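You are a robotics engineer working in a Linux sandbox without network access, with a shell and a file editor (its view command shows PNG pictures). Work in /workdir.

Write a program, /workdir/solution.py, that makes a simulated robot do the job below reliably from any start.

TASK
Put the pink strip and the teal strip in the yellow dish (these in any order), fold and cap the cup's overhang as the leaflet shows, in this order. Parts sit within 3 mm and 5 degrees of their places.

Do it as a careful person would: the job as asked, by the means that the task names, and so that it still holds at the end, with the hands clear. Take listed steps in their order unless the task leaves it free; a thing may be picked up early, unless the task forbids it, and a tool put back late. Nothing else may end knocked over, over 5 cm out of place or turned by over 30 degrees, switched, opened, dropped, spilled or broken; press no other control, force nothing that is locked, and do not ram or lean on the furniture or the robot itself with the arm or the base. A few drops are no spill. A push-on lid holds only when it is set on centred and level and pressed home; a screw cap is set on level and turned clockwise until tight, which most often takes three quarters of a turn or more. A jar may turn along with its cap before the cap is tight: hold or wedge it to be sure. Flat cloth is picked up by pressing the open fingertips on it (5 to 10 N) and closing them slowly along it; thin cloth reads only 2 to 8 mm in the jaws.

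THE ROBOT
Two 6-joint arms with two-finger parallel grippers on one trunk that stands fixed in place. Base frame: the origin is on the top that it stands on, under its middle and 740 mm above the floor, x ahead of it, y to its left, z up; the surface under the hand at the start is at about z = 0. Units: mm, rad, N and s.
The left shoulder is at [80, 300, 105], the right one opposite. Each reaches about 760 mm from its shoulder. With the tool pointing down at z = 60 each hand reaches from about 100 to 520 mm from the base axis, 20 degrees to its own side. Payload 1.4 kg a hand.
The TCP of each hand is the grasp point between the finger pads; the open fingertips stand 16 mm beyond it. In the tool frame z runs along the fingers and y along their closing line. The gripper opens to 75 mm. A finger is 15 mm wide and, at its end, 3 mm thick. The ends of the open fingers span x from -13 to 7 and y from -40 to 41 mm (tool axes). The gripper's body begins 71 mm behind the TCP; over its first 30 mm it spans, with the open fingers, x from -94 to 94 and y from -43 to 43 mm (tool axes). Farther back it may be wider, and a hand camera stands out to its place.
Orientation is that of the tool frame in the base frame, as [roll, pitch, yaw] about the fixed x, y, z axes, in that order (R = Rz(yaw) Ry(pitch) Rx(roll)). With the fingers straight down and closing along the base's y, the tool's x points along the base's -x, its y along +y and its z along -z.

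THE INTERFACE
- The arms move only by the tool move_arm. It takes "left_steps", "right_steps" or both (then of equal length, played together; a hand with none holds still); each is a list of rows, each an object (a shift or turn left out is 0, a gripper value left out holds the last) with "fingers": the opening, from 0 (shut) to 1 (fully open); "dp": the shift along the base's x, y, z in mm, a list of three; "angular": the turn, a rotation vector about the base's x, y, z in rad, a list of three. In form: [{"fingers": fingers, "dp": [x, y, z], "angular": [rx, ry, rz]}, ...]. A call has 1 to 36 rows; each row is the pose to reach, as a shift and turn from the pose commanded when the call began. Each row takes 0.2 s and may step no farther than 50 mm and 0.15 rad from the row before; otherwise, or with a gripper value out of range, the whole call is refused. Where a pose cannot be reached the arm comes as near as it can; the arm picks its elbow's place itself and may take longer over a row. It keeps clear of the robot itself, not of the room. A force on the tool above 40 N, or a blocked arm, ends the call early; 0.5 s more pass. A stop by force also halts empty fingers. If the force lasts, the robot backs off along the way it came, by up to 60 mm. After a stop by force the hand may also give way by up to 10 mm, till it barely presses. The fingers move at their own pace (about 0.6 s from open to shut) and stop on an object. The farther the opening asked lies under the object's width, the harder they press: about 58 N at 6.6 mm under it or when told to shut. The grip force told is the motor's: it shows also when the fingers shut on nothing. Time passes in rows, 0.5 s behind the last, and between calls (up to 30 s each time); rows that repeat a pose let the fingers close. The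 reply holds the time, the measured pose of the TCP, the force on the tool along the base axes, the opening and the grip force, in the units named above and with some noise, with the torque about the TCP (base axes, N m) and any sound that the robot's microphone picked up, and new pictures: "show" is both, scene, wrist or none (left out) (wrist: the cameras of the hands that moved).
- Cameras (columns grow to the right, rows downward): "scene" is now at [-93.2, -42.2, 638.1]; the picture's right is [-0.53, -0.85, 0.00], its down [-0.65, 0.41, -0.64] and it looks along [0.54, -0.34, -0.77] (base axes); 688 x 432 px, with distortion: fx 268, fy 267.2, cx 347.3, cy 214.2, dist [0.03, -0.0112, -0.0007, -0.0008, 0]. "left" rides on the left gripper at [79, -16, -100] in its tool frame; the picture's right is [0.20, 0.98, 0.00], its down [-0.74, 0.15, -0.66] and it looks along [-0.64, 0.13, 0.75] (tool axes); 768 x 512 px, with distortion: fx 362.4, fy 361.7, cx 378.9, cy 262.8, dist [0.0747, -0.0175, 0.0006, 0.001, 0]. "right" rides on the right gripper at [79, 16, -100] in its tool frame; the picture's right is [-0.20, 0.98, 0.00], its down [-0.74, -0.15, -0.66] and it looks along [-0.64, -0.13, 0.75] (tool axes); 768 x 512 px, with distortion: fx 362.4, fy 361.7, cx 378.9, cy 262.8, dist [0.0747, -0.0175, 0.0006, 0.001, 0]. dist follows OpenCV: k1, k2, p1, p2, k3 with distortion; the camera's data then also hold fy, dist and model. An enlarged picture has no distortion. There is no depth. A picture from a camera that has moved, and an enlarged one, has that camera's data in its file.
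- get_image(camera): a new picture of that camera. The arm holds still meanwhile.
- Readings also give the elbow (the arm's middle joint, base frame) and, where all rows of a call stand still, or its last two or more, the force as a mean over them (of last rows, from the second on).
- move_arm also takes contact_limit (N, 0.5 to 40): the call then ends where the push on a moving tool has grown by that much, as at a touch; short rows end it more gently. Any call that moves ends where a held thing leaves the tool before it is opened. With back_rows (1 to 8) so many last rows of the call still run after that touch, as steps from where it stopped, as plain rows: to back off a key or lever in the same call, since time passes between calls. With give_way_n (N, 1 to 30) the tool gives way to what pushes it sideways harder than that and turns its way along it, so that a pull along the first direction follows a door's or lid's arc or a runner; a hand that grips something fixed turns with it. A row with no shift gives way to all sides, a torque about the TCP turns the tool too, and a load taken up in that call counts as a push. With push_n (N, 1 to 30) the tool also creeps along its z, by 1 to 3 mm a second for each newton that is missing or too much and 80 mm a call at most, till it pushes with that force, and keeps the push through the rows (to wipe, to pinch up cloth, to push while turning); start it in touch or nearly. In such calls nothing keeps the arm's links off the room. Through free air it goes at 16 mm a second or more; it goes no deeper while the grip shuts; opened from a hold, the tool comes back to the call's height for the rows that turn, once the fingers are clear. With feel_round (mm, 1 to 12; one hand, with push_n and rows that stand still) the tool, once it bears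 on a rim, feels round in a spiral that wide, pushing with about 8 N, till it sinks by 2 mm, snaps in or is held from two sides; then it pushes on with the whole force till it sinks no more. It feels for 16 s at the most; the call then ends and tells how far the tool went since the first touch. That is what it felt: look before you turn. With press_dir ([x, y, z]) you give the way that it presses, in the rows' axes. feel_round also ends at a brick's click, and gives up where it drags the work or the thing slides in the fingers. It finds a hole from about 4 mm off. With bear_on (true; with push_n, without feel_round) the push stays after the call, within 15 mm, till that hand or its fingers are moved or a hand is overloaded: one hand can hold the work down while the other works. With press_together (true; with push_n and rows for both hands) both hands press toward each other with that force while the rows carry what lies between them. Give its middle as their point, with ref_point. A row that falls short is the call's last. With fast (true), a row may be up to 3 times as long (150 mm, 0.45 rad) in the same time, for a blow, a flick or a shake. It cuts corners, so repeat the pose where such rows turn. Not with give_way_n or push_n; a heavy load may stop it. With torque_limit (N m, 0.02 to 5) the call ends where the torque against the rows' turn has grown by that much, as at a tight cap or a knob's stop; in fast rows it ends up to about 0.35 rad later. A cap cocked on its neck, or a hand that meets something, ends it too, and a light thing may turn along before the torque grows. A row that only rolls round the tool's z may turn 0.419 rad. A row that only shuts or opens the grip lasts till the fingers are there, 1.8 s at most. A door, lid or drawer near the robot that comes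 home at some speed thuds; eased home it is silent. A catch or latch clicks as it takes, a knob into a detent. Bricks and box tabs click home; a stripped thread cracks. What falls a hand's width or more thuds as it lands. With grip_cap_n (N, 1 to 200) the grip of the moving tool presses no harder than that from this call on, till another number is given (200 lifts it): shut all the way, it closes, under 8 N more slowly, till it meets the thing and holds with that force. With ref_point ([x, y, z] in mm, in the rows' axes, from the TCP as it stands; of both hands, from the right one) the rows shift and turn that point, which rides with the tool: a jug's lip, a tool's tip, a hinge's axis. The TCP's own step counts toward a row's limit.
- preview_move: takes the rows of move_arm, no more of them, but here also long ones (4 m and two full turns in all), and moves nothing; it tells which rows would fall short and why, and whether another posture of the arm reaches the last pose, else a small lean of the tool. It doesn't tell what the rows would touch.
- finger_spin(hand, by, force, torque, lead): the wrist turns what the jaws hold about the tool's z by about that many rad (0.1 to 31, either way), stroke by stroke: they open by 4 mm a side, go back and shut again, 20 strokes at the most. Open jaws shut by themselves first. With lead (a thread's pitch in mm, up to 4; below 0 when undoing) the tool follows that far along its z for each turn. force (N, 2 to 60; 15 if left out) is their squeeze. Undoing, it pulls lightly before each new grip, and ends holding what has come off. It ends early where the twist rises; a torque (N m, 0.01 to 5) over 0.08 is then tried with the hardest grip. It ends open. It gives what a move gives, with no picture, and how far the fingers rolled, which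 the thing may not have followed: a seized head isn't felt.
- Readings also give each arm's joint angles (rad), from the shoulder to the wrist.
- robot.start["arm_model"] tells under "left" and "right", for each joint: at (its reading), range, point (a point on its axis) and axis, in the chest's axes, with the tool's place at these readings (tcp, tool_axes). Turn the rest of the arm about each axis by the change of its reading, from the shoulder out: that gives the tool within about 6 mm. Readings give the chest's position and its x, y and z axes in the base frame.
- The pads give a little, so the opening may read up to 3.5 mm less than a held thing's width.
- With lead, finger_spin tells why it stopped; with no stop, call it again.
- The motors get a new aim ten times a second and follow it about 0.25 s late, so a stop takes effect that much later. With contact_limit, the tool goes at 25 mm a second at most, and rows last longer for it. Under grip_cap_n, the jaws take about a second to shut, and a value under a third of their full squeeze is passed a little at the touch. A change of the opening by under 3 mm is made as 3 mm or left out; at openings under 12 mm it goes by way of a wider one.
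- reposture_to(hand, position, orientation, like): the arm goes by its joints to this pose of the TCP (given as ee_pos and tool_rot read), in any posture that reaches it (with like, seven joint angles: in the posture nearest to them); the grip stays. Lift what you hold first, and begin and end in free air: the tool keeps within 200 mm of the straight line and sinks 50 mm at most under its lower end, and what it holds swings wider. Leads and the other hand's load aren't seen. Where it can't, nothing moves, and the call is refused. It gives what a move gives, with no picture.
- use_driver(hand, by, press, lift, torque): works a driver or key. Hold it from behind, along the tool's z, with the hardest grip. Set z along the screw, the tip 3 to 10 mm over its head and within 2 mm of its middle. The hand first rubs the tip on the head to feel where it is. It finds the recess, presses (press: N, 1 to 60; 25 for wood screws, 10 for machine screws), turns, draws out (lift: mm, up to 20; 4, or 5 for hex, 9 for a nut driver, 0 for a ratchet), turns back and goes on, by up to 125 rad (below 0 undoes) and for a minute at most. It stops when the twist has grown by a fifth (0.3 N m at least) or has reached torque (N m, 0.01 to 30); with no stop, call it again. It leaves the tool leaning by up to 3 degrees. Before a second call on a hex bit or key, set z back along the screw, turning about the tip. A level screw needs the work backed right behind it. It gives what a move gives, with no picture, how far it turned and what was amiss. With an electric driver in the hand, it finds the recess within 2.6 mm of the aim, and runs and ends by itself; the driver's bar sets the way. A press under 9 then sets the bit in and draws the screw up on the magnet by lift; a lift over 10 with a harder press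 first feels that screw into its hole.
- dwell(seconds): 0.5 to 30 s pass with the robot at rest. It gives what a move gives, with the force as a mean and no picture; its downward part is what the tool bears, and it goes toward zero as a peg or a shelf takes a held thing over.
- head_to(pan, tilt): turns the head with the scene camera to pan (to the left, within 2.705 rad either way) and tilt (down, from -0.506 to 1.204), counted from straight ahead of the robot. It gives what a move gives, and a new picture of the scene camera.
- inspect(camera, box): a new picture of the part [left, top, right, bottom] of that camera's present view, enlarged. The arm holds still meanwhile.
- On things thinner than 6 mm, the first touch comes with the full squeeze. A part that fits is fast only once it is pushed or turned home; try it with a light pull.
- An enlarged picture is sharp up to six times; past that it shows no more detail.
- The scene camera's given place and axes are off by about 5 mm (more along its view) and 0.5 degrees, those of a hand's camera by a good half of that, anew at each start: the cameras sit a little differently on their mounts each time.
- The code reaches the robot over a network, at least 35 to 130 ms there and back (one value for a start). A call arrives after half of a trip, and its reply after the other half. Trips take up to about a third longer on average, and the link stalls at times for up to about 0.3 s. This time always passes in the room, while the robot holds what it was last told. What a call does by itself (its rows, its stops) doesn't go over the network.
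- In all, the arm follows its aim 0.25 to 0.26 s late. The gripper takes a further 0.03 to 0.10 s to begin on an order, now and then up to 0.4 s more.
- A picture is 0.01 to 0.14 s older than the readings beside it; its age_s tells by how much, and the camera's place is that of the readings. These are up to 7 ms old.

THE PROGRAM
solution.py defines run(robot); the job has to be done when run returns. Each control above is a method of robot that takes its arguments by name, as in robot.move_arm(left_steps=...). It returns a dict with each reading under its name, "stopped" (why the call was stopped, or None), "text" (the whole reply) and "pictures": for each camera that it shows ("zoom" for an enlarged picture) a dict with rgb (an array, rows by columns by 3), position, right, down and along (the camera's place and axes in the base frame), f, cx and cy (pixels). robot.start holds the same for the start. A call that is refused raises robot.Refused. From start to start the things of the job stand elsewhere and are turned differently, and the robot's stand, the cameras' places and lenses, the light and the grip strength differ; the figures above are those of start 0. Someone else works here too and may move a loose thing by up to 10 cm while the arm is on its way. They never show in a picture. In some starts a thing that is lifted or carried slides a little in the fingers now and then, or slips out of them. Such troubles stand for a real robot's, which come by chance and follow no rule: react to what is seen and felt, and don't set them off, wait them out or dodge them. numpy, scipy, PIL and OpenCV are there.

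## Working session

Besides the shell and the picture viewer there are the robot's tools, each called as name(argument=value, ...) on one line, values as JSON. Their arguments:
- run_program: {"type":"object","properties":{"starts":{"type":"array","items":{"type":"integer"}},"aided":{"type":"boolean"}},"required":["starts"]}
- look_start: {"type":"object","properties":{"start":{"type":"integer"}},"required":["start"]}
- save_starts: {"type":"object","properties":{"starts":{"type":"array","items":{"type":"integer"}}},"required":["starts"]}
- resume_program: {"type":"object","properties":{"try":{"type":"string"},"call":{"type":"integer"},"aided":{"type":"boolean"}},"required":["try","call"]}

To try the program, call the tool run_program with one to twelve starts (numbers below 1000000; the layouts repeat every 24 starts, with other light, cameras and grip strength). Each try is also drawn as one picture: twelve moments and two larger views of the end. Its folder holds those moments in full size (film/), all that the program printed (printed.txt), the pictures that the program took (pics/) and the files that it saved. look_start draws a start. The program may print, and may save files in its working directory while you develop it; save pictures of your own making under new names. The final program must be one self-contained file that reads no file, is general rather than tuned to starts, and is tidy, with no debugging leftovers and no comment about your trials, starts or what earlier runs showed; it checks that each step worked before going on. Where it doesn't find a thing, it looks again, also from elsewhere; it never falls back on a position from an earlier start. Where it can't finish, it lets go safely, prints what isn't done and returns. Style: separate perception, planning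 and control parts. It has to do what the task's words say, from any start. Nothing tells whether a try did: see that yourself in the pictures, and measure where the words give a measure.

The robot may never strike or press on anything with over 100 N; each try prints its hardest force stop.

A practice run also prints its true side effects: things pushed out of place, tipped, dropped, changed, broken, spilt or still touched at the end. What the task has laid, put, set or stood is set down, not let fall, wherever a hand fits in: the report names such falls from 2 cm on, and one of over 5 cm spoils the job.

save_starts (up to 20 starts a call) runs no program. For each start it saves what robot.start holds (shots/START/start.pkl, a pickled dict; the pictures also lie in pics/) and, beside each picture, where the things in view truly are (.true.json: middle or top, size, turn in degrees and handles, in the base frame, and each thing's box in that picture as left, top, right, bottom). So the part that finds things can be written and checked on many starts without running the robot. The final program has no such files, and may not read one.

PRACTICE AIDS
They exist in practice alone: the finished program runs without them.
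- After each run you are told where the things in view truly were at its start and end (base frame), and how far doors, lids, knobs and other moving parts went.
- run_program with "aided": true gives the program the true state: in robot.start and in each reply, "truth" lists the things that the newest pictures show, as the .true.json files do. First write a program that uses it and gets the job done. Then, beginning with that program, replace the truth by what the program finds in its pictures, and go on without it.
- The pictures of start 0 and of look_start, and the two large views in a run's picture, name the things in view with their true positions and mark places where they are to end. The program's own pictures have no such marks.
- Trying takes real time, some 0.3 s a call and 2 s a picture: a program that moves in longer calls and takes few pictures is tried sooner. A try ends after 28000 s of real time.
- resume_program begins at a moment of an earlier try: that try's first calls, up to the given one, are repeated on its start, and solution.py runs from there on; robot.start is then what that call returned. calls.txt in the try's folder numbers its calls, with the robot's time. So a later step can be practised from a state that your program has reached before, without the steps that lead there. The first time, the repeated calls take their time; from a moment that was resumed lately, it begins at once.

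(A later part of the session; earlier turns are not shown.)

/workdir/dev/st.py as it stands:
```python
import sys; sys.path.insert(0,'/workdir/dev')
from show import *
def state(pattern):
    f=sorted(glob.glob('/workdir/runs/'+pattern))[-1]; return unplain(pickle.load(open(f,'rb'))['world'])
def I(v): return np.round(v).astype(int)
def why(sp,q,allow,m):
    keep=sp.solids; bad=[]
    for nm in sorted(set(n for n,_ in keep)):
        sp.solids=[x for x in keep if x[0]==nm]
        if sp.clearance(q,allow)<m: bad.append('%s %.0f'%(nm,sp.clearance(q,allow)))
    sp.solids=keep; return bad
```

View /workdir/runs/060_start252147/film.png

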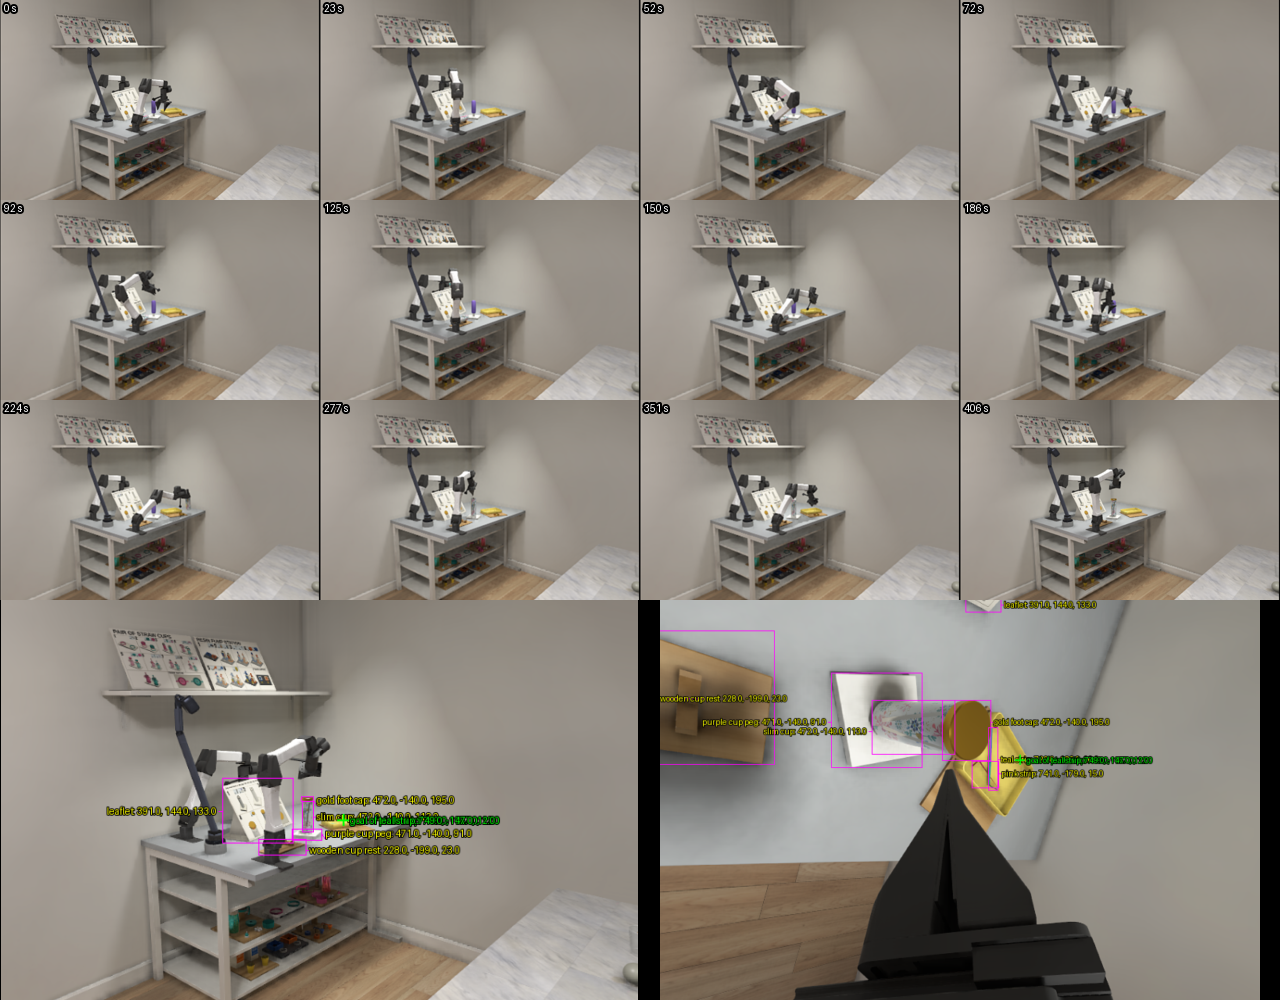

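run_program(starts=[342205,321970,375558,613997,115564,529092,182000,530350,725895,329851,77252,925667])

```text
start 342205: the program ran to its end; ended at 406 s after 164 calls; force stops 0; side effects: none; picture: runs/061_start342205/film.png
truly, at the start (base frame, mm): pink strip middle [249.0, -161.0, 84.0], turned -13.0 degrees; teal strip middle [260.0, -131.0, 82.0], turned -180.0 degrees; purple cup peg middle [488.0, -66.0, 91.0], turned 22.0 degrees; slim cup middle [248.0, -148.0, 50.0], turned -96.0 degrees; gold foot cap middle [764.0, -277.0, 14.0], turned 22.0 degrees; sixth vinyl tab middle [333.0, -180.0, 60.0], turned to -4.0 degrees (shut 90.0, open 0.0); fifth vinyl tab middle [334.0, -167.0, 73.0], turned to -4.0 degrees (shut 90.0, open 0.0); wooden cup rest middle [253.0, -148.0, 23.0], turned -6.0 degrees; leaflet middle [585.0, 150.0, 133.0], turned -4.0 degrees; small pine board middle [719.0, -191.0, 4.0], turned -4.0 degrees; yellow dish middle [722.0, -145.0, 23.0], turned -4.0 degrees
truly, at the end (base frame, mm): teal strip middle [713.0, -144.0, 27.0], turned 44.0 degrees; purple cup peg middle [488.0, -66.0, 91.0], turned 22.0 degrees; slim cup middle [489.0, -66.0, 113.0], turned -65.0 degrees; gold foot cap middle [489.0, -66.0, 195.0], turned 49.0 degrees; leaflet middle [585.0, 150.0, 133.0], turned -4.0 degrees; wooden cup rest middle [253.0, -148.0, 23.0], turned -6.0 degrees
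truly, parts that move: sixth vinyl tab turns from 90 (shut) to 0 (open) degrees: -4 at the start, -4 to 90 on the way, 90 at the end; fifth vinyl tab turns from 90 (shut) to 0 (open) degrees: -4 at the start, -4 to 90 on the way, 90 at the end; fourth vinyl tab turns from 90 (shut) to 0 (open) degrees: -4 at the start, -4 to 90 on the way, 90 at the end; third vinyl tab turns from 90 (shut) to 0 (open) degrees: -4 at the start, -4 to 90 on the way, 90 at the end; seventh vinyl tab turns from 90 (shut) to 0 (open) degrees: -4 at the start, -4 to 90 on the way, 90 at the end; eighth vinyl tab turns from 90 (shut) to 0 (open) degrees: -4 at the start, -4 to 90 on the way, 90 at the end; first vinyl tab turns from 90 (shut) to 0 (open) degrees: -4 at the start, -4 to 90 on the way, 90 at the end; second vinyl tab turns from 90 (shut) to 0 (open) degrees: -4 at the start, -4 to 90 on the way, 90 at the end

start 321970: the program ran to its end; ended at 343 s after 151 calls; force stops 0; side effects: none; picture: runs/061_start321970/film.png
truly, at the start (base frame, mm): pink strip middle [191.0, -161.0, 84.0], turned -15.0 degrees; dish top [655.0, -109.0, 12.0], turned 8.0 degrees; teal strip middle [203.0, -132.0, 82.0], turned 178.0 degrees; purple cup peg middle [428.0, -164.0, 91.0], turned -148.0 degrees; slim cup middle [190.0, -148.0, 50.0], turned -98.0 degrees; gold foot cap middle [616.0, -254.0, 14.0], turned 37.0 degrees; leaflet middle [391.0, 138.0, 133.0], turned 8.0 degrees; sixth vinyl tab middle [274.0, -184.0, 60.0], turned to -4.0 degrees (shut 90.0, open 0.0); fifth vinyl tab middle [276.0, -170.0, 73.0], turned to -4.0 degrees (shut 90.0, open 0.0); seventh vinyl tab middle [274.0, -184.0, 41.0], turned to -4.0 degrees (shut 90.0, open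 0.0); wooden cup rest middle [196.0, -149.0, 23.0], turned -8.0 degrees; small pine board middle [661.0, -155.0, 4.0], turned 8.0 degrees; yellow dish middle [655.0, -109.0, 23.0], turned 8.0 degrees
truly, at the end (base frame, mm): pink strip middle [658.0, -83.0, 23.0], turned -3.0 degrees; dish top [655.0, -109.0, 12.0], turned 8.0 degrees; teal strip middle [648.0, -113.0, 23.0], turned 42.0 degrees; purple cup peg middle [428.0, -164.0, 91.0], turned -148.0 degrees; slim cup middle [428.0, -164.0, 113.0], turned -70.0 degrees; gold foot cap middle [428.0, -164.0, 195.0], turned 54.0 degrees; leaflet middle [391.0, 138.0, 133.0], turned 8.0 degrees; wooden cup rest middle [196.0, -149.0, 23.0], turned -8.0 degrees
truly, parts that move: sixth vinyl tab turns from 90 (shut) to 0 (open) degrees: -4 at the start, -4 to 90 on the way, 90 at the end; fifth vinyl tab turns from 90 (shut) to 0 (open) degrees: -4 at the start, -4 to 90 on the way, 90 at the end; seventh vinyl tab turns from 90 (shut) to 0 (open) degrees: -4 at the start, -4 to 90 on the way, 90 at the end; fourth vinyl tab turns from 90 (shut) to 0 (open) degrees: -4 at the start, -4 to 90 on the way, 90 at the end; third vinyl tab turns from 90 (shut) to 0 (open) degrees: -4 at the start, -4 to 90 on the way, 90 at the end; eighth vinyl tab turns from 90 (shut) to 0 (open) degrees: -4 at the start, -4 to 90 on the way, 90 at the end; second vinyl tab turns from 90 (shut) to 0 (open) degrees: -4 at the start, -4 to 90 on the way, 90 at the end; first vinyl tab turns from 90 (shut) to 0 (open) degrees: -4 at the start, -4 to 90 on the way, 90 at the end

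start 375558: the program ran to its end; ended at 404 s after 185 calls; force stops 0; side effects: none; picture: runs/061_start375558/film.png
truly, at the start (base frame, mm): pink strip middle [226.0, -161.0, 84.0], turned -17.0 degrees; teal strip middle [239.0, -132.0, 82.0], turned 176.0 degrees; purple cup peg middle [490.0, -149.0, 91.0], turned -178.0 degrees; slim cup middle [226.0, -148.0, 50.0], turned -101.0 degrees; gold foot cap middle [640.0, -290.0, 14.0], turned -32.0 degrees; sixth vinyl tab middle [308.0, -187.0, 60.0], turned to -4.0 degrees (shut 90.0, open 0.0); fifth vinyl tab middle [310.0, -174.0, 73.0], turned to -4.0 degrees (shut 90.0, open 0.0); fourth vinyl tab middle [314.0, -155.0, 73.0], turned to -4.0 degrees (shut 90.0, open 0.0); wooden cup rest middle [231.0, -149.0, 23.0], turned -11.0 degrees; leaflet middle [537.0, 171.0, 133.0], turned -19.0 degrees; small pine board middle [703.0, -176.0, 4.0], turned 4.0 degrees; yellow dish middle [700.0, -131.0, 23.0], turned 4.0 degrees
truly, at the end (base frame, mm): pink strip middle [702.0, -113.0, 15.0], turned 4.0 degrees; teal strip middle [694.0, -132.0, 25.0], turned 41.0 degrees; purple cup peg middle [490.0, -149.0, 91.0], turned -178.0 degrees; slim cup middle [490.0, -149.0, 113.0], turned -68.0 degrees; gold foot cap middle [490.0, -149.0, 195.0], turned -11.0 degrees; leaflet middle [537.0, 171.0, 133.0], turned -19.0 degrees; wooden cup rest middle [231.0, -149.0, 23.0], turned -11.0 degrees
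truly, parts that move: sixth vinyl tab turns from 90 (shut) to 0 (open) degrees: -4 at the start, -4 to 90 on the way, 90 at the end; fifth vinyl tab turns from 90 (shut) to 0 (open) degrees: -4 at the start, -4 to 90 on the way, 90 at the end; fourth vinyl tab turns from 90 (shut) to 0 (open) degrees: -4 at the start, -4 to 90 on the way, 90 at the end; third vinyl tab turns from 90 (shut) to 0 (open) degrees: -4 at the start, -4 to 90 on the way, 90 at the end; seventh vinyl tab turns from 90 (shut) to 0 (open) degrees: -4 at the start, -4 to 90 on the way, 90 at the end; eighth vinyl tab turns from 90 (shut) to 0 (open) degrees: -4 at the start, -4 to 90 on the way, 90 at the end; second vinyl tab turns from 90 (shut) to 0 (open) degrees: -4 at the start, -4 to 90 on the way, 90 at the end; first vinyl tab turns from 90 (shut) to 0 (open) degrees: -4 at the start, -4 to 90 on the way, 90 at the end

start 613997: the program ran to its end; ended at 366 s after 151 calls; force stops 0; side effects: none; picture: runs/061_start613997/film.png
truly, at the start (base frame, mm): pink strip middle [298.0, -219.0, 84.0], turned -16.0 degrees; dish top [741.0, -153.0, 12.0], turned -26.0 degrees; teal strip middle [311.0, -190.0, 82.0], turned 178.0 degrees; purple cup peg middle [492.0, -62.0, 91.0], turned -92.0 degrees; slim cup middle [298.0, -206.0, 50.0], turned -99.0 degrees; gold foot cap middle [615.0, -261.0, 14.0], turned 116.0 degrees; fifth vinyl tab middle [383.0, -229.0, 73.0], turned to -4.0 degrees (shut 90.0, open 0.0); sixth vinyl tab middle [381.0, -243.0, 60.0], turned to -4.0 degrees (shut 90.0, open 0.0); fourth vinyl tab middle [386.0, -210.0, 73.0], turned to -4.0 degrees (shut 90.0, open 0.0); seventh vinyl tab middle [381.0, -243.0, 41.0],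 turned to -4.0 degrees (shut 90.0, open 0.0); third vinyl tab middle [388.0, -197.0, 60.0], turned to -4.0 degrees (shut 90.0, open 0.0); wooden cup rest middle [303.0, -207.0, 23.0], turned -9.0 degrees; leaflet middle [442.0, 121.0, 133.0], turned 0.0 degrees; small pine board middle [721.0, -195.0, 4.0], turned -26.0 degrees; yellow dish middle [741.0, -153.0, 23.0], turned -26.0 degrees
truly, at the end (base frame, mm): pink strip middle [728.0, -182.0, 15.0], turned -46.0 degrees; dish top [741.0, -153.0, 12.0], turned -26.0 degrees; teal strip middle [723.0, -144.0, 26.0], turned 111.0 degrees; purple cup peg middle [492.0, -62.0, 91.0], turned -92.0 degrees; slim cup middle [492.0, -62.0, 113.0], turned -63.0 degrees; gold foot cap middle [492.0, -62.0, 195.0], turned 142.0 degrees; leaflet middle [442.0, 121.0, 133.0], turned 0.0 degrees; wooden cup rest middle [303.0, -207.0, 23.0], turned -9.0 degrees
truly, parts that move: fifth vinyl tab turns from 90 (shut) to 0 (open) degrees: -4 at the start, -4 to 90 on the way, 90 at the end; sixth vinyl tab turns from 90 (shut) to 0 (open) degrees: -4 at the start, -4 to 90 on the way, 90 at the end; fourth vinyl tab turns from 90 (shut) to 0 (open) degrees: -4 at the start, -4 to 90 on the way, 90 at the end; seventh vinyl tab turns from 90 (shut) to 0 (open) degrees: -4 at the start, -4 to 90 on the way, 90 at the end; third vinyl tab turns from 90 (shut) to 0 (open) degrees: -4 at the start, -4 to 90 on the way, 90 at the end; second vinyl tab turns from 90 (shut) to 0 (open) degrees: -4 at the start, -4 to 90 on the way, 90 at the end; first vinyl tab turns from 90 (shut) to 0 (open) degrees: -4 at the start, -4 to 90 on the way, 90 at the end; eighth vinyl tab turns from 90 (shut) to 0 (open) degrees: -4 at the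 start, -4 to 90 on the way, 90 at the end

start 115564: the program ran to its end; ended at 391 s after 164 calls; force stops 0; side effects: none; picture: runs/061_start115564/film.png
truly, at the start (base frame, mm): pink strip middle [262.0, -187.0, 84.0], turned 0.0 degrees; dish top [748.0, -136.0, 12.0], turned 5.0 degrees; teal strip middle [266.0, -155.0, 82.0], turned -167.0 degrees; purple cup peg middle [507.0, -92.0, 91.0], turned 6.0 degrees; slim cup middle [258.0, -174.0, 50.0], turned -84.0 degrees; gold foot cap middle [734.0, -290.0, 14.0], turned -45.0 degrees; fifth vinyl tab middle [346.0, -174.0, 73.0], turned to -4.0 degrees (shut 90.0, open 0.0); fourth vinyl tab middle [344.0, -155.0, 73.0], turned to -4.0 degrees (shut 90.0, open 0.0); leaflet middle [447.0, 119.0, 133.0], turned -3.0 degrees; wooden cup rest middle [263.0, -174.0, 23.0], turned 6.0 degrees; small pine board middle [753.0, -182.0, 4.0], turned 5.0 degrees; yellow dish middle [748.0, -136.0, 23.0], turned 5.0 degrees
truly, at the end (base frame, mm): pink strip middle [730.0, -146.0, 15.0], turned -37.0 degrees; dish top [748.0, -136.0, 12.0], turned 5.0 degrees; teal strip middle [719.0, -142.0, 26.0], turned 53.0 degrees; purple cup peg middle [507.0, -92.0, 91.0], turned 6.0 degrees; slim cup middle [507.0, -92.0, 113.0], turned -64.0 degrees; gold foot cap middle [507.0, -92.0, 195.0], turned -22.0 degrees; leaflet middle [447.0, 119.0, 133.0], turned -3.0 degrees; wooden cup rest middle [263.0, -174.0, 23.0], turned 6.0 degrees
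truly, parts that move: fifth vinyl tab turns from 90 (shut) to 0 (open) degrees: -4 at the start, -4 to 90 on the way, 90 at the end; fourth vinyl tab turns from 90 (shut) to 0 (open) degrees: -4 at the start, -4 to 90 on the way, 90 at the end; sixth vinyl tab turns from 90 (shut) to 0 (open) degrees: -4 at the start, -4 to 90 on the way, 90 at the end; third vinyl tab turns from 90 (shut) to 0 (open) degrees: -4 at the start, -4 to 90 on the way, 90 at the end; seventh vinyl tab turns from 90 (shut) to 0 (open) degrees: -4 at the start, -4 to 90 on the way, 90 at the end; eighth vinyl tab turns from 90 (shut) to 0 (open) degrees: -4 at the start, -4 to 90 on the way, 90 at the end; second vinyl tab turns from 90 (shut) to 0 (open) degrees: -4 at the start, -4 to 90 on the way, 90 at the end; first vinyl tab turns from 90 (shut) to 0 (open) degrees: -4 at the start, -4 to 90 on the way, 90 at the end

start 529092: the program ran to its end; ended at 409 s after 171 calls; force stops 0; side effects: none; picture: runs/061_start529092/film.png
truly, at the start (base frame, mm): pink strip middle [266.0, -208.0, 84.0], turned -20.0 degrees; dish top [675.0, -120.0, 12.0], turned 12.0 degrees; teal strip middle [281.0, -179.0, 82.0], turned 174.0 degrees; purple cup peg middle [475.0, -161.0, 91.0], turned -93.0 degrees; slim cup middle [267.0, -195.0, 50.0], turned -103.0 degrees; gold foot cap middle [755.0, -275.0, 14.0], turned 90.0 degrees; fifth vinyl tab middle [350.0, -224.0, 73.0], turned to -4.0 degrees (shut 90.0, open 0.0); sixth vinyl tab middle [347.0, -237.0, 60.0], turned to -4.0 degrees (shut 90.0, open 0.0); fourth vinyl tab middle [354.0, -205.0, 73.0], turned to -4.0 degrees (shut 90.0, open 0.0); seventh vinyl tab middle [347.0, -237.0, 41.0],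 turned to -4.0 degrees (shut 90.0, open 0.0); third vinyl tab middle [357.0, -192.0, 60.0], turned to -4.0 degrees (shut 90.0, open 0.0); eighth vinyl tab middle [350.0, -224.0, 27.0], turned to -4.0 degrees (shut 90.0, open 0.0); second vinyl tab middle [357.0, -192.0, 41.0], turned to -4.0 degrees (shut 90.0, open 0.0); wooden cup rest middle [272.0, -196.0, 23.0], turned -13.0 degrees; leaflet middle [585.0, 144.0, 133.0], turned -15.0 degrees; small pine board middle [684.0, -165.0, 4.0], turned 12.0 degrees
truly, at the end (base frame, mm): pink strip middle [682.0, -96.0, 15.0], turned -12.0 degrees; dish top [675.0, -120.0, 12.0], turned 12.0 degrees; teal strip middle [662.0, -128.0, 26.0], turned 48.0 degrees; purple cup peg middle [475.0, -161.0, 91.0], turned -93.0 degrees; slim cup middle [475.0, -160.0, 113.0], turned -71.0 degrees; gold foot cap middle [475.0, -160.0, 195.0], turned 109.0 degrees; leaflet middle [585.0, 144.0, 133.0], turned -15.0 degrees; wooden cup rest middle [272.0, -196.0, 23.0], turned -13.0 degrees
truly, parts that move: fifth vinyl tab turns from 90 (shut) to 0 (open) degrees: -4 at the start, -4 to 90 on the way, 90 at the end; sixth vinyl tab turns from 90 (shut) to 0 (open) degrees: -4 at the start, -4 to 90 on the way, 90 at the end; fourth vinyl tab turns from 90 (shut) to 0 (open) degrees: -4 at the start, -4 to 90 on the way, 90 at the end; seventh vinyl tab turns from 90 (shut) to 0 (open) degrees: -4 at the start, -4 to 90 on the way, 90 at the end; third vinyl tab turns from 90 (shut) to 0 (open) degrees: -4 at the start, -4 to 90 on the way, 90 at the end; eighth vinyl tab turns from 90 (shut) to 0 (open) degrees: -4 at the start, -4 to 90 on the way, 90 at the end; second vinyl tab turns from 90 (shut) to 0 (open) degrees: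 -4 at the start, -4 to 90 on the way, 90 at the end; first vinyl tab turns from 90 (shut) to 0 (open) degrees: -4 at the start, -4 to 90 on the way, 90 at the end

start 182000: the program ran to its end; ended at 402 s after 168 calls; force stops 0; side effects: none; picture: runs/061_start182000/film.png
truly, at the start (base frame, mm): pink strip middle [291.0, -223.0, 84.0], turned 8.0 degrees; dish top [773.0, -134.0, 12.0], turned -2.0 degrees; teal strip middle [290.0, -191.0, 82.0], turned -159.0 degrees; purple cup peg middle [526.0, -152.0, 91.0], turned -42.0 degrees; slim cup middle [285.0, -211.0, 50.0], turned -75.0 degrees; gold foot cap middle [804.0, -261.0, 14.0], turned -18.0 degrees; sixth vinyl tab middle [376.0, -211.0, 60.0], turned to -4.0 degrees (shut 90.0, open 0.0); fifth vinyl tab middle [372.0, -198.0, 73.0], turned to -4.0 degrees (shut 90.0, open 0.0); seventh vinyl tab middle [376.0, -211.0, 41.0], turned to -4.0 degrees (shut 90.0, open 0.0); fourth vinyl tab middle [367.0, -179.0, 73.0], turned to -4.0 degrees (shut 90.0, open 0.0); third vinyl tab middle [364.0, -166.0, 60.0], turned to -4.0 degrees (shut 90.0, open 0.0); leaflet middle [437.0, 141.0, 133.0], turned -3.0 degrees; wooden cup rest middle [290.0, -209.0, 23.0], turned 15.0 degrees; small pine board middle [771.0, -180.0, 4.0], turned -2.0 degrees; yellow dish middle [773.0, -134.0, 23.0], turned -2.0 degrees
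truly, at the end (base frame, mm): pink strip middle [747.0, -135.0, 23.0], turned 47.0 degrees; dish top [773.0, -134.0, 12.0], turned -2.0 degrees; teal strip middle [748.0, -134.0, 18.0], turned -49.0 degrees; purple cup peg middle [526.0, -152.0, 91.0], turned -42.0 degrees; slim cup middle [526.0, -152.0, 113.0], turned -72.0 degrees; gold foot cap middle [526.0, -152.0, 195.0], turned -6.0 degrees; leaflet middle [437.0, 141.0, 133.0], turned -3.0 degrees; wooden cup rest middle [290.0, -209.0, 23.0], turned 15.0 degrees
truly, parts that move: sixth vinyl tab turns from 90 (shut) to 0 (open) degrees: -4 at the start, -4 to 90 on the way, 90 at the end; fifth vinyl tab turns from 90 (shut) to 0 (open) degrees: -4 at the start, -4 to 90 on the way, 90 at the end; seventh vinyl tab turns from 90 (shut) to 0 (open) degrees: -4 at the start, -4 to 90 on the way, 90 at the end; fourth vinyl tab turns from 90 (shut) to 0 (open) degrees: -4 at the start, -4 to 90 on the way, 90 at the end; third vinyl tab turns from 90 (shut) to 0 (open) degrees: -4 at the start, -4 to 90 on the way, 90 at the end; second vinyl tab turns from 90 (shut) to 0 (open) degrees: -4 at the start, -4 to 90 on the way, 90 at the end; first vinyl tab turns from 90 (shut) to 0 (open) degrees: -4 at the start, -4 to 90 on the way, 90 at the end; eighth vinyl tab turns from 90 (shut) to 0 (open) degrees: -4 at the start, -4 to 90 on the way, 90 at the end

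start 530350: the program ran to its end; ended at 492 s after 227 calls; force stops 0; side effects: none; picture: runs/061_start530350/film.png
truly, at the start (base frame, mm): pink strip middle [228.0, -192.0, 84.0], turned -20.0 degrees; dish top [724.0, -127.0, 12.0], turned -13.0 degrees; teal strip middle [243.0, -164.0, 82.0], turned 173.0 degrees; purple cup peg middle [483.0, -107.0, 91.0], turned -4.0 degrees; slim cup middle [229.0, -179.0, 50.0], turned -104.0 degrees; gold foot cap middle [698.0, -280.0, 14.0], turned 135.0 degrees; leaflet middle [409.0, 116.0, 133.0], turned -9.0 degrees; wooden cup rest middle [234.0, -180.0, 23.0], turned -14.0 degrees; small pine board middle [714.0, -172.0, 4.0], turned -13.0 degrees; yellow dish middle [724.0, -127.0, 23.0], turned -13.0 degrees
truly, at the end (base frame, mm): pink strip middle [723.0, -145.0, 15.0], turned -40.0 degrees; dish top [724.0, -127.0, 12.0], turned -13.0 degrees; teal strip middle [711.0, -118.0, 20.0], turned 123.0 degrees; purple cup peg middle [483.0, -108.0, 91.0], turned -3.0 degrees; slim cup middle [484.0, -107.0, 113.0], turned -71.0 degrees; gold foot cap middle [702.0, -275.0, 14.0], turned 134.0 degrees; fifth vinyl tab middle [468.0, -120.0, 196.0], turned to 90.0 degrees (shut 90.0, open 0.0); fourth vinyl tab middle [463.0, -106.0, 196.0], turned to 90.0 degrees (shut 90.0, open 0.0); sixth vinyl tab middle [482.0, -127.0, 196.0], turned to 90.0 degrees (shut 90.0, open 0.0); third vinyl tab middle [470.0, -92.0, 196.0], turned to 90.0 degrees (shut 90.0, open 0.0); seventh vinyl tab middle [497.0, -122.0, 196.0], turned to 90.0 degrees (shut 90.0, open 0.0); second vinyl tab middle [485.0, -87.0, 196.0], turned to 90.0 degrees (shut 90.0, open 0.0); leaflet middle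 [409.0, 116.0, 133.0], turned -9.0 degrees; eighth vinyl tab middle [504.0, -108.0, 196.0], turned to 90.0 degrees (shut 90.0, open 0.0); first vinyl tab middle [499.0, -94.0, 196.0], turned to 90.0 degrees (shut 90.0, open 0.0); wooden cup rest middle [234.0, -181.0, 23.0], turned -14.0 degrees
truly, parts that move: fourth vinyl tab turns from 90 (shut) to 0 (open) degrees: -4 at the start, -4 to 90 on the way, 90 at the end; fifth vinyl tab turns from 90 (shut) to 0 (open) degrees: -4 at the start, -4 to 90 on the way, 90 at the end; third vinyl tab turns from 90 (shut) to 0 (open) degrees: -4 at the start, -4 to 90 on the way, 90 at the end; sixth vinyl tab turns from 90 (shut) to 0 (open) degrees: -4 at the start, -4 to 90 on the way, 90 at the end; seventh vinyl tab turns from 90 (shut) to 0 (open) degrees: -4 at the start, -4 to 90 on the way, 90 at the end; second vinyl tab turns from 90 (shut) to 0 (open) degrees: -4 at the start, -4 to 90 on the way, 90 at the end; eighth vinyl tab turns from 90 (shut) to 0 (open) degrees: -4 at the start, -4 to 90 on the way, 90 at the end; first vinyl tab turns from 90 (shut) to 0 (open) degrees: -4 at the start, -4 to 90 on the way, 90 at the end
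Stopped: the cap could not be put in its place. Not done: the cap onto the cup.

start 725895: the program ran to its end; ended at 425 s after 177 calls; force stops 0; side effects: none; picture: runs/061_start725895/film.png
truly, at the start (base frame, mm): pink strip middle [250.0, -209.0, 84.0], turned -42.0 degrees; purple cup peg middle [481.0, -155.0, 91.0], turned -150.0 degrees; slim cup middle [256.0, -197.0, 50.0], turned -125.0 degrees; gold foot cap middle [633.0, -270.0, 13.0], turned 82.0 degrees; fifth vinyl tab middle [322.0, -256.0, 73.0], turned to -4.0 degrees (shut 90.0, open 0.0); sixth vinyl tab middle [314.0, -267.0, 60.0], turned to -4.0 degrees (shut 90.0, open 0.0); leaflet middle [428.0, 162.0, 133.0], turned 10.0 degrees; wooden cup rest middle [260.0, -200.0, 23.0], turned -35.0 degrees; small pine board middle [722.0, -160.0, 4.0], turned -10.0 degrees; yellow dish middle [730.0, -114.0, 23.0], turned -10.0 degrees
truly, at the end (base frame, mm): pink strip middle [727.0, -125.0, 15.0], turned -47.0 degrees; dish top [730.0, -114.0, 12.0], turned -10.0 degrees; teal strip middle [707.0, -108.0, 25.0], turned 122.0 degrees; purple cup peg middle [481.0, -155.0, 91.0], turned -150.0 degrees; slim cup middle [481.0, -154.0, 113.0], turned -71.0 degrees; gold foot cap middle [481.0, -154.0, 195.0], turned 81.0 degrees; leaflet middle [428.0, 162.0, 133.0], turned 10.0 degrees; wooden cup rest middle [260.0, -200.0, 23.0], turned -35.0 degrees
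truly, parts that move: fifth vinyl tab turns from 90 (shut) to 0 (open) degrees: -4 at the start, -4 to 90 on the way, 90 at the end; sixth vinyl tab turns from 90 (shut) to 0 (open) degrees: -4 at the start, -4 to 90 on the way, 90 at the end; fourth vinyl tab turns from 90 (shut) to 0 (open) degrees: -4 at the start, -4 to 90 on the way, 90 at the end; third vinyl tab turns from 90 (shut) to 0 (open) degrees: -4 at the start, -4 to 90 on the way, 90 at the end; seventh vinyl tab turns from 90 (shut) to 0 (open) degrees: -4 at the start, -4 to 90 on the way, 90 at the end; eighth vinyl tab turns from 90 (shut) to 0 (open) degrees: -4 at the start, -4 to 90 on the way, 90 at the end; second vinyl tab turns from 90 (shut) to 0 (open) degrees: -4 at the start, -4 to 90 on the way, 90 at the end; first vinyl tab turns from 90 (shut) to 0 (open) degrees: -4 at the start, -4 to 90 on the way, 90 at the end

start 329851: the program ran to its end; ended at 412 s after 169 calls; force stops 0; side effects: none; picture: runs/061_start329851/film.png
truly, at the start (base frame, mm): pink strip middle [267.0, -177.0, 84.0], turned -4.0 degrees; dish top [721.0, -108.0, 12.0], turned -14.0 degrees; teal strip middle [273.0, -145.0, 82.0], turned -171.0 degrees; purple cup peg middle [478.0, -124.0, 91.0], turned 175.0 degrees; slim cup middle [264.0, -164.0, 50.0], turned -87.0 degrees; gold foot cap middle [746.0, -239.0, 14.0], turned 7.0 degrees; fifth vinyl tab middle [352.0, -169.0, 73.0], turned to -4.0 degrees (shut 90.0, open 0.0); leaflet middle [444.0, 157.0, 133.0], turned 16.0 degrees; fourth vinyl tab middle [351.0, -150.0, 73.0], turned to -4.0 degrees (shut 90.0, open 0.0); eighth vinyl tab middle [352.0, -169.0, 27.0], turned to -4.0 degrees (shut 90.0,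 open 0.0); first vinyl tab middle [351.0, -150.0, 27.0], turned to -4.0 degrees (shut 90.0, open 0.0); wooden cup rest middle [269.0, -164.0, 23.0], turned 3.0 degrees; small pine board middle [710.0, -152.0, 4.0], turned -14.0 degrees; yellow dish middle [721.0, -108.0, 23.0], turned -14.0 degrees
truly, at the end (base frame, mm): pink strip middle [718.0, -132.0, 15.0], turned -37.0 degrees; dish top [721.0, -108.0, 12.0], turned -14.0 degrees; teal strip middle [703.0, -101.0, 26.0], turned 123.0 degrees; purple cup peg middle [478.0, -124.0, 91.0], turned 175.0 degrees; slim cup middle [479.0, -124.0, 113.0], turned -70.0 degrees; gold foot cap middle [479.0, -124.0, 195.0], turned 21.0 degrees; leaflet middle [444.0, 157.0, 133.0], turned 16.0 degrees; wooden cup rest middle [269.0, -164.0, 23.0], turned 3.0 degrees
truly, parts that move: fifth vinyl tab turns from 90 (shut) to 0 (open) degrees: -4 at the start, -4 to 90 on the way, 90 at the end; fourth vinyl tab turns from 90 (shut) to 0 (open) degrees: -4 at the start, -4 to 90 on the way, 90 at the end; eighth vinyl tab turns from 90 (shut) to 0 (open) degrees: -4 at the start, -4 to 90 on the way, 90 at the end; first vinyl tab turns from 90 (shut) to 0 (open) degrees: -4 at the start, -4 to 90 on the way, 90 at the end; sixth vinyl tab turns from 90 (shut) to 0 (open) degrees: -4 at the start, -4 to 90 on the way, 90 at the end; third vinyl tab turns from 90 (shut) to 0 (open) degrees: -4 at the start, -4 to 90 on the way, 90 at the end; seventh vinyl tab turns from 90 (shut) to 0 (open) degrees: -4 at the start, -4 to 90 on the way, 90 at the end; second vinyl tab turns from 90 (shut) to 0 (open) degrees: -4 at the start, -4 to 90 on the way, 90 at the end

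start 77252: the program ran to its end; ended at 401 s after 170 calls; force stops 0; side effects: none; picture: runs/061_start77252/film.png
truly, at the start (base frame, mm): pink strip middle [266.0, -182.0, 84.0], turned 15.0 degrees; dish top [788.0, -146.0, 12.0], turned -11.0 degrees; teal strip middle [262.0, -150.0, 82.0], turned -152.0 degrees; purple cup peg middle [523.0, -107.0, 91.0], turned 67.0 degrees; slim cup middle [259.0, -171.0, 50.0], turned -68.0 degrees; gold foot cap middle [816.0, -275.0, 14.0], turned 150.0 degrees; fifth vinyl tab middle [345.0, -147.0, 73.0], turned to -4.0 degrees (shut 90.0, open 0.0); fourth vinyl tab middle [337.0, -129.0, 73.0], turned to -4.0 degrees (shut 90.0, open 0.0); third vinyl tab middle [333.0, -117.0, 60.0], turned to -4.0 degrees (shut 90.0, open 0.0); wooden cup rest middle [264.0, -169.0, 23.0], turned 22.0 degrees; leaflet middle [461.0, 144.0, 133.0], turned -10.0 degrees; small pine board middle [779.0, -191.0, 4.0], turned -11.0 degrees; yellow dish middle [788.0, -146.0, 23.0], turned -11.0 degrees
truly, at the end (base frame, mm): pink strip middle [766.0, -156.0, 15.0], turned -50.0 degrees; dish top [788.0, -146.0, 12.0], turned -11.0 degrees; teal strip middle [767.0, -142.0, 15.0], turned -55.0 degrees; purple cup peg middle [523.0, -107.0, 91.0], turned 67.0 degrees; slim cup middle [524.0, -107.0, 113.0], turned -68.0 degrees; gold foot cap middle [524.0, -107.0, 195.0], turned 178.0 degrees; leaflet middle [461.0, 144.0, 133.0], turned -10.0 degrees; wooden cup rest middle [264.0, -168.0, 23.0], turned 22.0 degrees
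truly, parts that move: fifth vinyl tab turns from 90 (shut) to 0 (open) degrees: -4 at the start, -4 to 90 on the way, 90 at the end; fourth vinyl tab turns from 90 (shut) to 0 (open) degrees: -4 at the start, -4 to 90 on the way, 90 at the end; third vinyl tab turns from 90 (shut) to 0 (open) degrees: -4 at the start, -4 to 90 on the way, 90 at the end; sixth vinyl tab turns from 90 (shut) to 0 (open) degrees: -4 at the start, -4 to 90 on the way, 90 at the end; seventh vinyl tab turns from 90 (shut) to 0 (open) degrees: -4 at the start, -4 to 90 on the way, 90 at the end; second vinyl tab turns from 90 (shut) to 0 (open) degrees: -4 at the start, -4 to 90 on the way, 90 at the end; first vinyl tab turns from 90 (shut) to 0 (open) degrees: -4 at the start, -4 to 90 on the way, 90 at the end; eighth vinyl tab turns from 90 (shut) to 0 (open) degrees: -4 at the start, -4 to 90 on the way, 90 at the end

start 925667: the program ran to its end; ended at 405 s after 167 calls; force stops 0; side effects: none; picture: runs/061_start925667/film.png
truly, at the start (base frame, mm): pink strip middle [274.0, -215.0, 84.0], turned 4.0 degrees; dish top [786.0, -144.0, 12.0], turned -16.0 degrees; teal strip middle [276.0, -183.0, 82.0], turned -163.0 degrees; purple cup peg middle [528.0, -108.0, 91.0], turned 95.0 degrees; slim cup middle [269.0, -203.0, 50.0], turned -80.0 degrees; gold foot cap middle [761.0, -284.0, 14.0], turned -89.0 degrees; sixth vinyl tab middle [360.0, -210.0, 60.0], turned to -4.0 degrees (shut 90.0, open 0.0); fifth vinyl tab middle [357.0, -197.0, 73.0], turned to -4.0 degrees (shut 90.0, open 0.0); seventh vinyl tab middle [360.0, -210.0, 41.0], turned to -4.0 degrees (shut 90.0, open 0.0); fourth vinyl tab middle [354.0, -178.0, 73.0], turned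 to -4.0 degrees (shut 90.0, open 0.0); third vinyl tab middle [351.0, -164.0, 60.0], turned to -4.0 degrees (shut 90.0, open 0.0); wooden cup rest middle [275.0, -202.0, 23.0], turned 10.0 degrees; leaflet middle [516.0, 140.0, 133.0], turned -14.0 degrees; small pine board middle [773.0, -188.0, 4.0], turned -16.0 degrees; yellow dish middle [786.0, -144.0, 23.0], turned -16.0 degrees
truly, at the end (base frame, mm): pink strip middle [777.0, -150.0, 23.0], turned -42.0 degrees; dish top [786.0, -144.0, 12.0], turned -16.0 degrees; teal strip middle [753.0, -134.0, 23.0], turned 113.0 degrees; purple cup peg middle [528.0, -108.0, 91.0], turned 95.0 degrees; slim cup middle [528.0, -108.0, 113.0], turned -67.0 degrees; gold foot cap middle [528.0, -108.0, 196.0], turned -71.0 degrees; leaflet middle [516.0, 140.0, 133.0], turned -14.0 degrees; wooden cup rest middle [274.0, -202.0, 23.0], turned 11.0 degrees
truly, parts that move: sixth vinyl tab turns from 90 (shut) to 0 (open) degrees: -4 at the start, -4 to 90 on the way, 90 at the end; fifth vinyl tab turns from 90 (shut) to 0 (open) degrees: -4 at the start, -4 to 90 on the way, 90 at the end; seventh vinyl tab turns from 90 (shut) to 0 (open) degrees: -4 at the start, -4 to 90 on the way, 90 at the end; fourth vinyl tab turns from 90 (shut) to 0 (open) degrees: -4 at the start, -4 to 90 on the way, 90 at the end; third vinyl tab turns from 90 (shut) to 0 (open) degrees: -4 at the start, -4 to 90 on the way, 90 at the end; second vinyl tab turns from 90 (shut) to 0 (open) degrees: -4 at the start, -4 to 90 on the way, 90 at the end; eighth vinyl tab turns from 90 (shut) to 0 (open) degrees: -4 at the start, -4 to 90 on the way, 90 at the end; first vinyl tab turns from 90 (shut) to 0 (open) degrees: -4 at the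 start, -4 to 90 on the way, 90 at the end
```

```bash
cd /workdir && cat dev/pics.py && cat exp/t_far2.py | head -60 && ls runs/061_start530350 && ls runs/061_start530350/pics | wc -l && ls runs/061_start530350/pics | tail -60 | tr '\n' ' '
```

```text
"""pics.py RUN cols k k k ... : sheet of a final-build run's pictures (index among the right pictures)"""
import sys,glob,cv2,numpy as np
run=sys.argv[1]; cols=int(sys.argv[2]); fs=sorted(glob.glob(f'/workdir/runs/*{run}/pics/*_right.png'))
ims=[]
for k in sys.argv[3:]:
    im=cv2.imread(fs[int(k)]); cv2.putText(im,f'{k}:{fs[int(k)].split("/")[-1][:3]}',(5,40),0,1.3,(0,0,255),3); w=1280//cols; ims.append(cv2.resize(im,(w,w*2//3),interpolation=cv2.INTER_AREA))
while len(ims)%cols: ims.append(ims[0]*0)
cv2.imwrite('/workdir/view/s.png',np.vstack([np.hstack(ims[i:i+cols]) for i in range(0,len(ims),cols)])); print(len(fs))
from st import *
import json
S=load('054_start652085'); white=S[44]['white']
s0=S[0]; sh=s0['shot']; rd=reading_of(s0['reply']); mount=rd.inv()*Pose(sh['position'],np.array([sh['right'],sh['down'],sh['along']]).T)
fs=sorted(glob.glob('/workdir/runs/053_start652085/pics/*_right.png'))
w=state('054_start652085/state_pick_cup*')
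dq=S[44]['reply']; dq=np.array(dq['right_joint angles'])[[0,1,3,4,5,6]]-joints_for(reading_of(dq))
ims=[]
def look(k,opening,wanted=None):
    global w,pic,seen
    j=json.load(open(fs[k][:-3]+'json')); j['rgb']=cv2.imread(fs[k])[...,::-1].copy()
    cam=Pose(j['position'],Rotation.from_matrix(np.array([j['right'],j['down'],j['along']]).T).as_matrix()); r=cam*mount.inv()
    w.follow(joints_for(r)+dq,r,opening); pic=Picture(j,white); _,tr,ag=with_cup(w,pic); ns=len(cup_sides(w,pic))
    w,seen,missed=observed(w,pic,wanted); c=w.pose('cup'); tip=w.pose('tool')(FINGERTIP)-c(CUP_HALF*UP)
    print(k,sorted(seen),missed or '','marks',tr,ag,'sides',ns,'peg',(w.pose('peg').p[:2]-[492,-62]).round(1),'foot',(c(CUP_HALF*UP)-[491.3,-62,195.5]).round(1) if k>38 else '','r %.1f'%np.hypot(*tip[:2]) if k>40 else '')
    if k in (36,37,39,40,41,45): ims.append(draw(w,pic))
if __name__=='__main__':
  for k in (29,30): look(k,14,'peg' if k<30 else 'rest')
  look(31,14,'rest')
  if 'cup' not in seen: remember_print(w,pic,True)
  for k in (32,33,34,35): look(k,75,'cup')
  hold=w.pose('tool').inv()*w.pose('cup'); w.place('cup','tool',hold.shifted(-hold([0,0,22])*[0,1,0]),GRASP_SPREAD['cup'])
  look(36,53.3); look(37,53.3,'peg'); look(38,53.3); look(39,53.3)
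  cup=w.pose('cup'); seat=Pose(w.pose('peg').p+CUP_ON_PEG*UP,turn_onto(cup.R[:,2],UP)@cup.R); w.place('cup','peg',w.pose('peg').inv()*seat,spread((1.2,1.2,0.2),(0.6,0.6,2)))
  look(40,75)
  if 'cup' not in seen: remember_print(w,pic,True)
  for k in range(41,53): look(k,0)
  sheet('s.png',ims,3,500)
calls.txt
film
film.png
pics
printed.txt
solution.py
188
197_right.json 197_right.png 199_right.json 199_right.png 201_right.json 201_right.png 203_right.json 203_right.png 206_right.json 206_right.png 209_right.json 209_right.png 211_right.json 211_right.png 213_right.json 213_right.png 215_right.json 215_right.png 217_right.json 217_right.png 219_right.json 219_right.png 221_right.json 221_right.png 223_right.json 223_right.png 226_right.json 226_right.png 228_right.json 228_right.png 230_right.json 230_right.png 232_right.json 232_right.png 234_right.json 234_right.png 236_right.json 236_right.png 238_right.json 238_right.png 240_right.json 240_right.png 242_right.json 242_right.png 245_right.json 245_right.png 247_right.json 247_right.png 249_right.json 249_right.png 251_right.json 251_right.png 253_right.json 253_right.png 255_right.json 255_right.png 257_right.json 257_right.png 264_right.json 264_right.png 
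```

```bash
cd /workdir && sed -n '125,240p' runs/061_start530350/calls.txt | cut -c1-170
```

```text
125 280.7 s get_image
126 287.7 s move_arm
127 287.7 s get_image
128 294.1 s move_arm
129 294.1 s get_image
130 295.8 s move_arm
131 304.1 s move_arm
132 304.2 s get_image
133 306.4 s move_arm
134 308.4 s move_arm
135 308.4 s get_image
136 317.0 s move_arm
137 318.4 s move_arm
138 318.4 s get_image
139 325.1 s move_arm
140 326.6 s move_arm
141 326.7 s get_image
142 333.0 s move_arm
143 334.6 s move_arm
144 334.6 s get_image
145 341.0 s move_arm
146 342.5 s move_arm
147 342.6 s get_image
148 348.9 s move_arm
149 350.6 s move_arm
150 350.7 s get_image
151 357.2 s move_arm
152 358.7 s move_arm
153 358.8 s get_image
154 365.2 s move_arm
155 366.8 s move_arm
156 366.8 s get_image
157 373.1 s move_arm
158 374.6 s move_arm
159 374.7 s get_image
160 381.3 s move_arm
161 388.9 s move_arm
162 388.9 s get_image
163 395.3 s move_arm
164 395.4 s get_image
165 396.9 s move_arm
166 397.0 s get_image
167 399.1 s move_arm
168 399.1 s get_image
169 401.3 s move_arm
170 401.3 s get_image
171 403.9 s move_arm
172 405.6 s move_arm
173 405.7 s get_image
174 413.1 s move_arm
175 413.1 s get_image
176 416.0 s move_arm
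177 416.1 s get_image
178 418.8 s move_arm
179 418.9 s get_image
180 421.6 s move_arm
181 421.7 s get_image
182 424.1 s move_arm
183 424.1 s get_image
184 426.8 s move_arm
185 426.9 s get_image
186 429.6 s move_arm
187 429.6 s get_image
188 432.6 s move_arm
189 432.6 s get_image
190 435.6 s move_arm
191 435.6 s get_image
192 438.0 s move_arm
193 438.1 s get_image
194 440.5 s move_arm
195 440.6 s get_image
196 443.2 s move_arm
197 443.2 s get_image
198 445.6 s move_arm
199 445.6 s get_image
200 448.3 s move_arm
201 448.4 s get_image
202 450.8 s move_arm
203 450.9 s get_image
204 453.7 s move_arm
205 453.8 s get_image
206 456.4 s move_arm
207 456.5 s get_image
208 459.4 s move_arm
209 459.4 s get_image
210 462.4 s move_arm
211 462.4 s get_image
212 465.2 s move_arm
213 465.2 s get_image
214 467.9 s move_arm
215 468.0 s get_image
216 470.7 s move_arm
217 470.8 s get_image
218 473.5 s move_arm
219 473.6 s get_image
220 476.3 s move_arm
221 476.4 s get_image
222 482.9 s move_arm
223 484.1 s move_arm
224 485.7 s move_arm
225 487.4 s move_arm
226 492.3 s move_arm
227 492.4 s get_image
```

```bash
cd /workdir && python dev/pics.py 061_start530350 3 -33 -32 -31 -30 -29 -28 -27 -26 -25 -24 -23 -2
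```

```text
92
```

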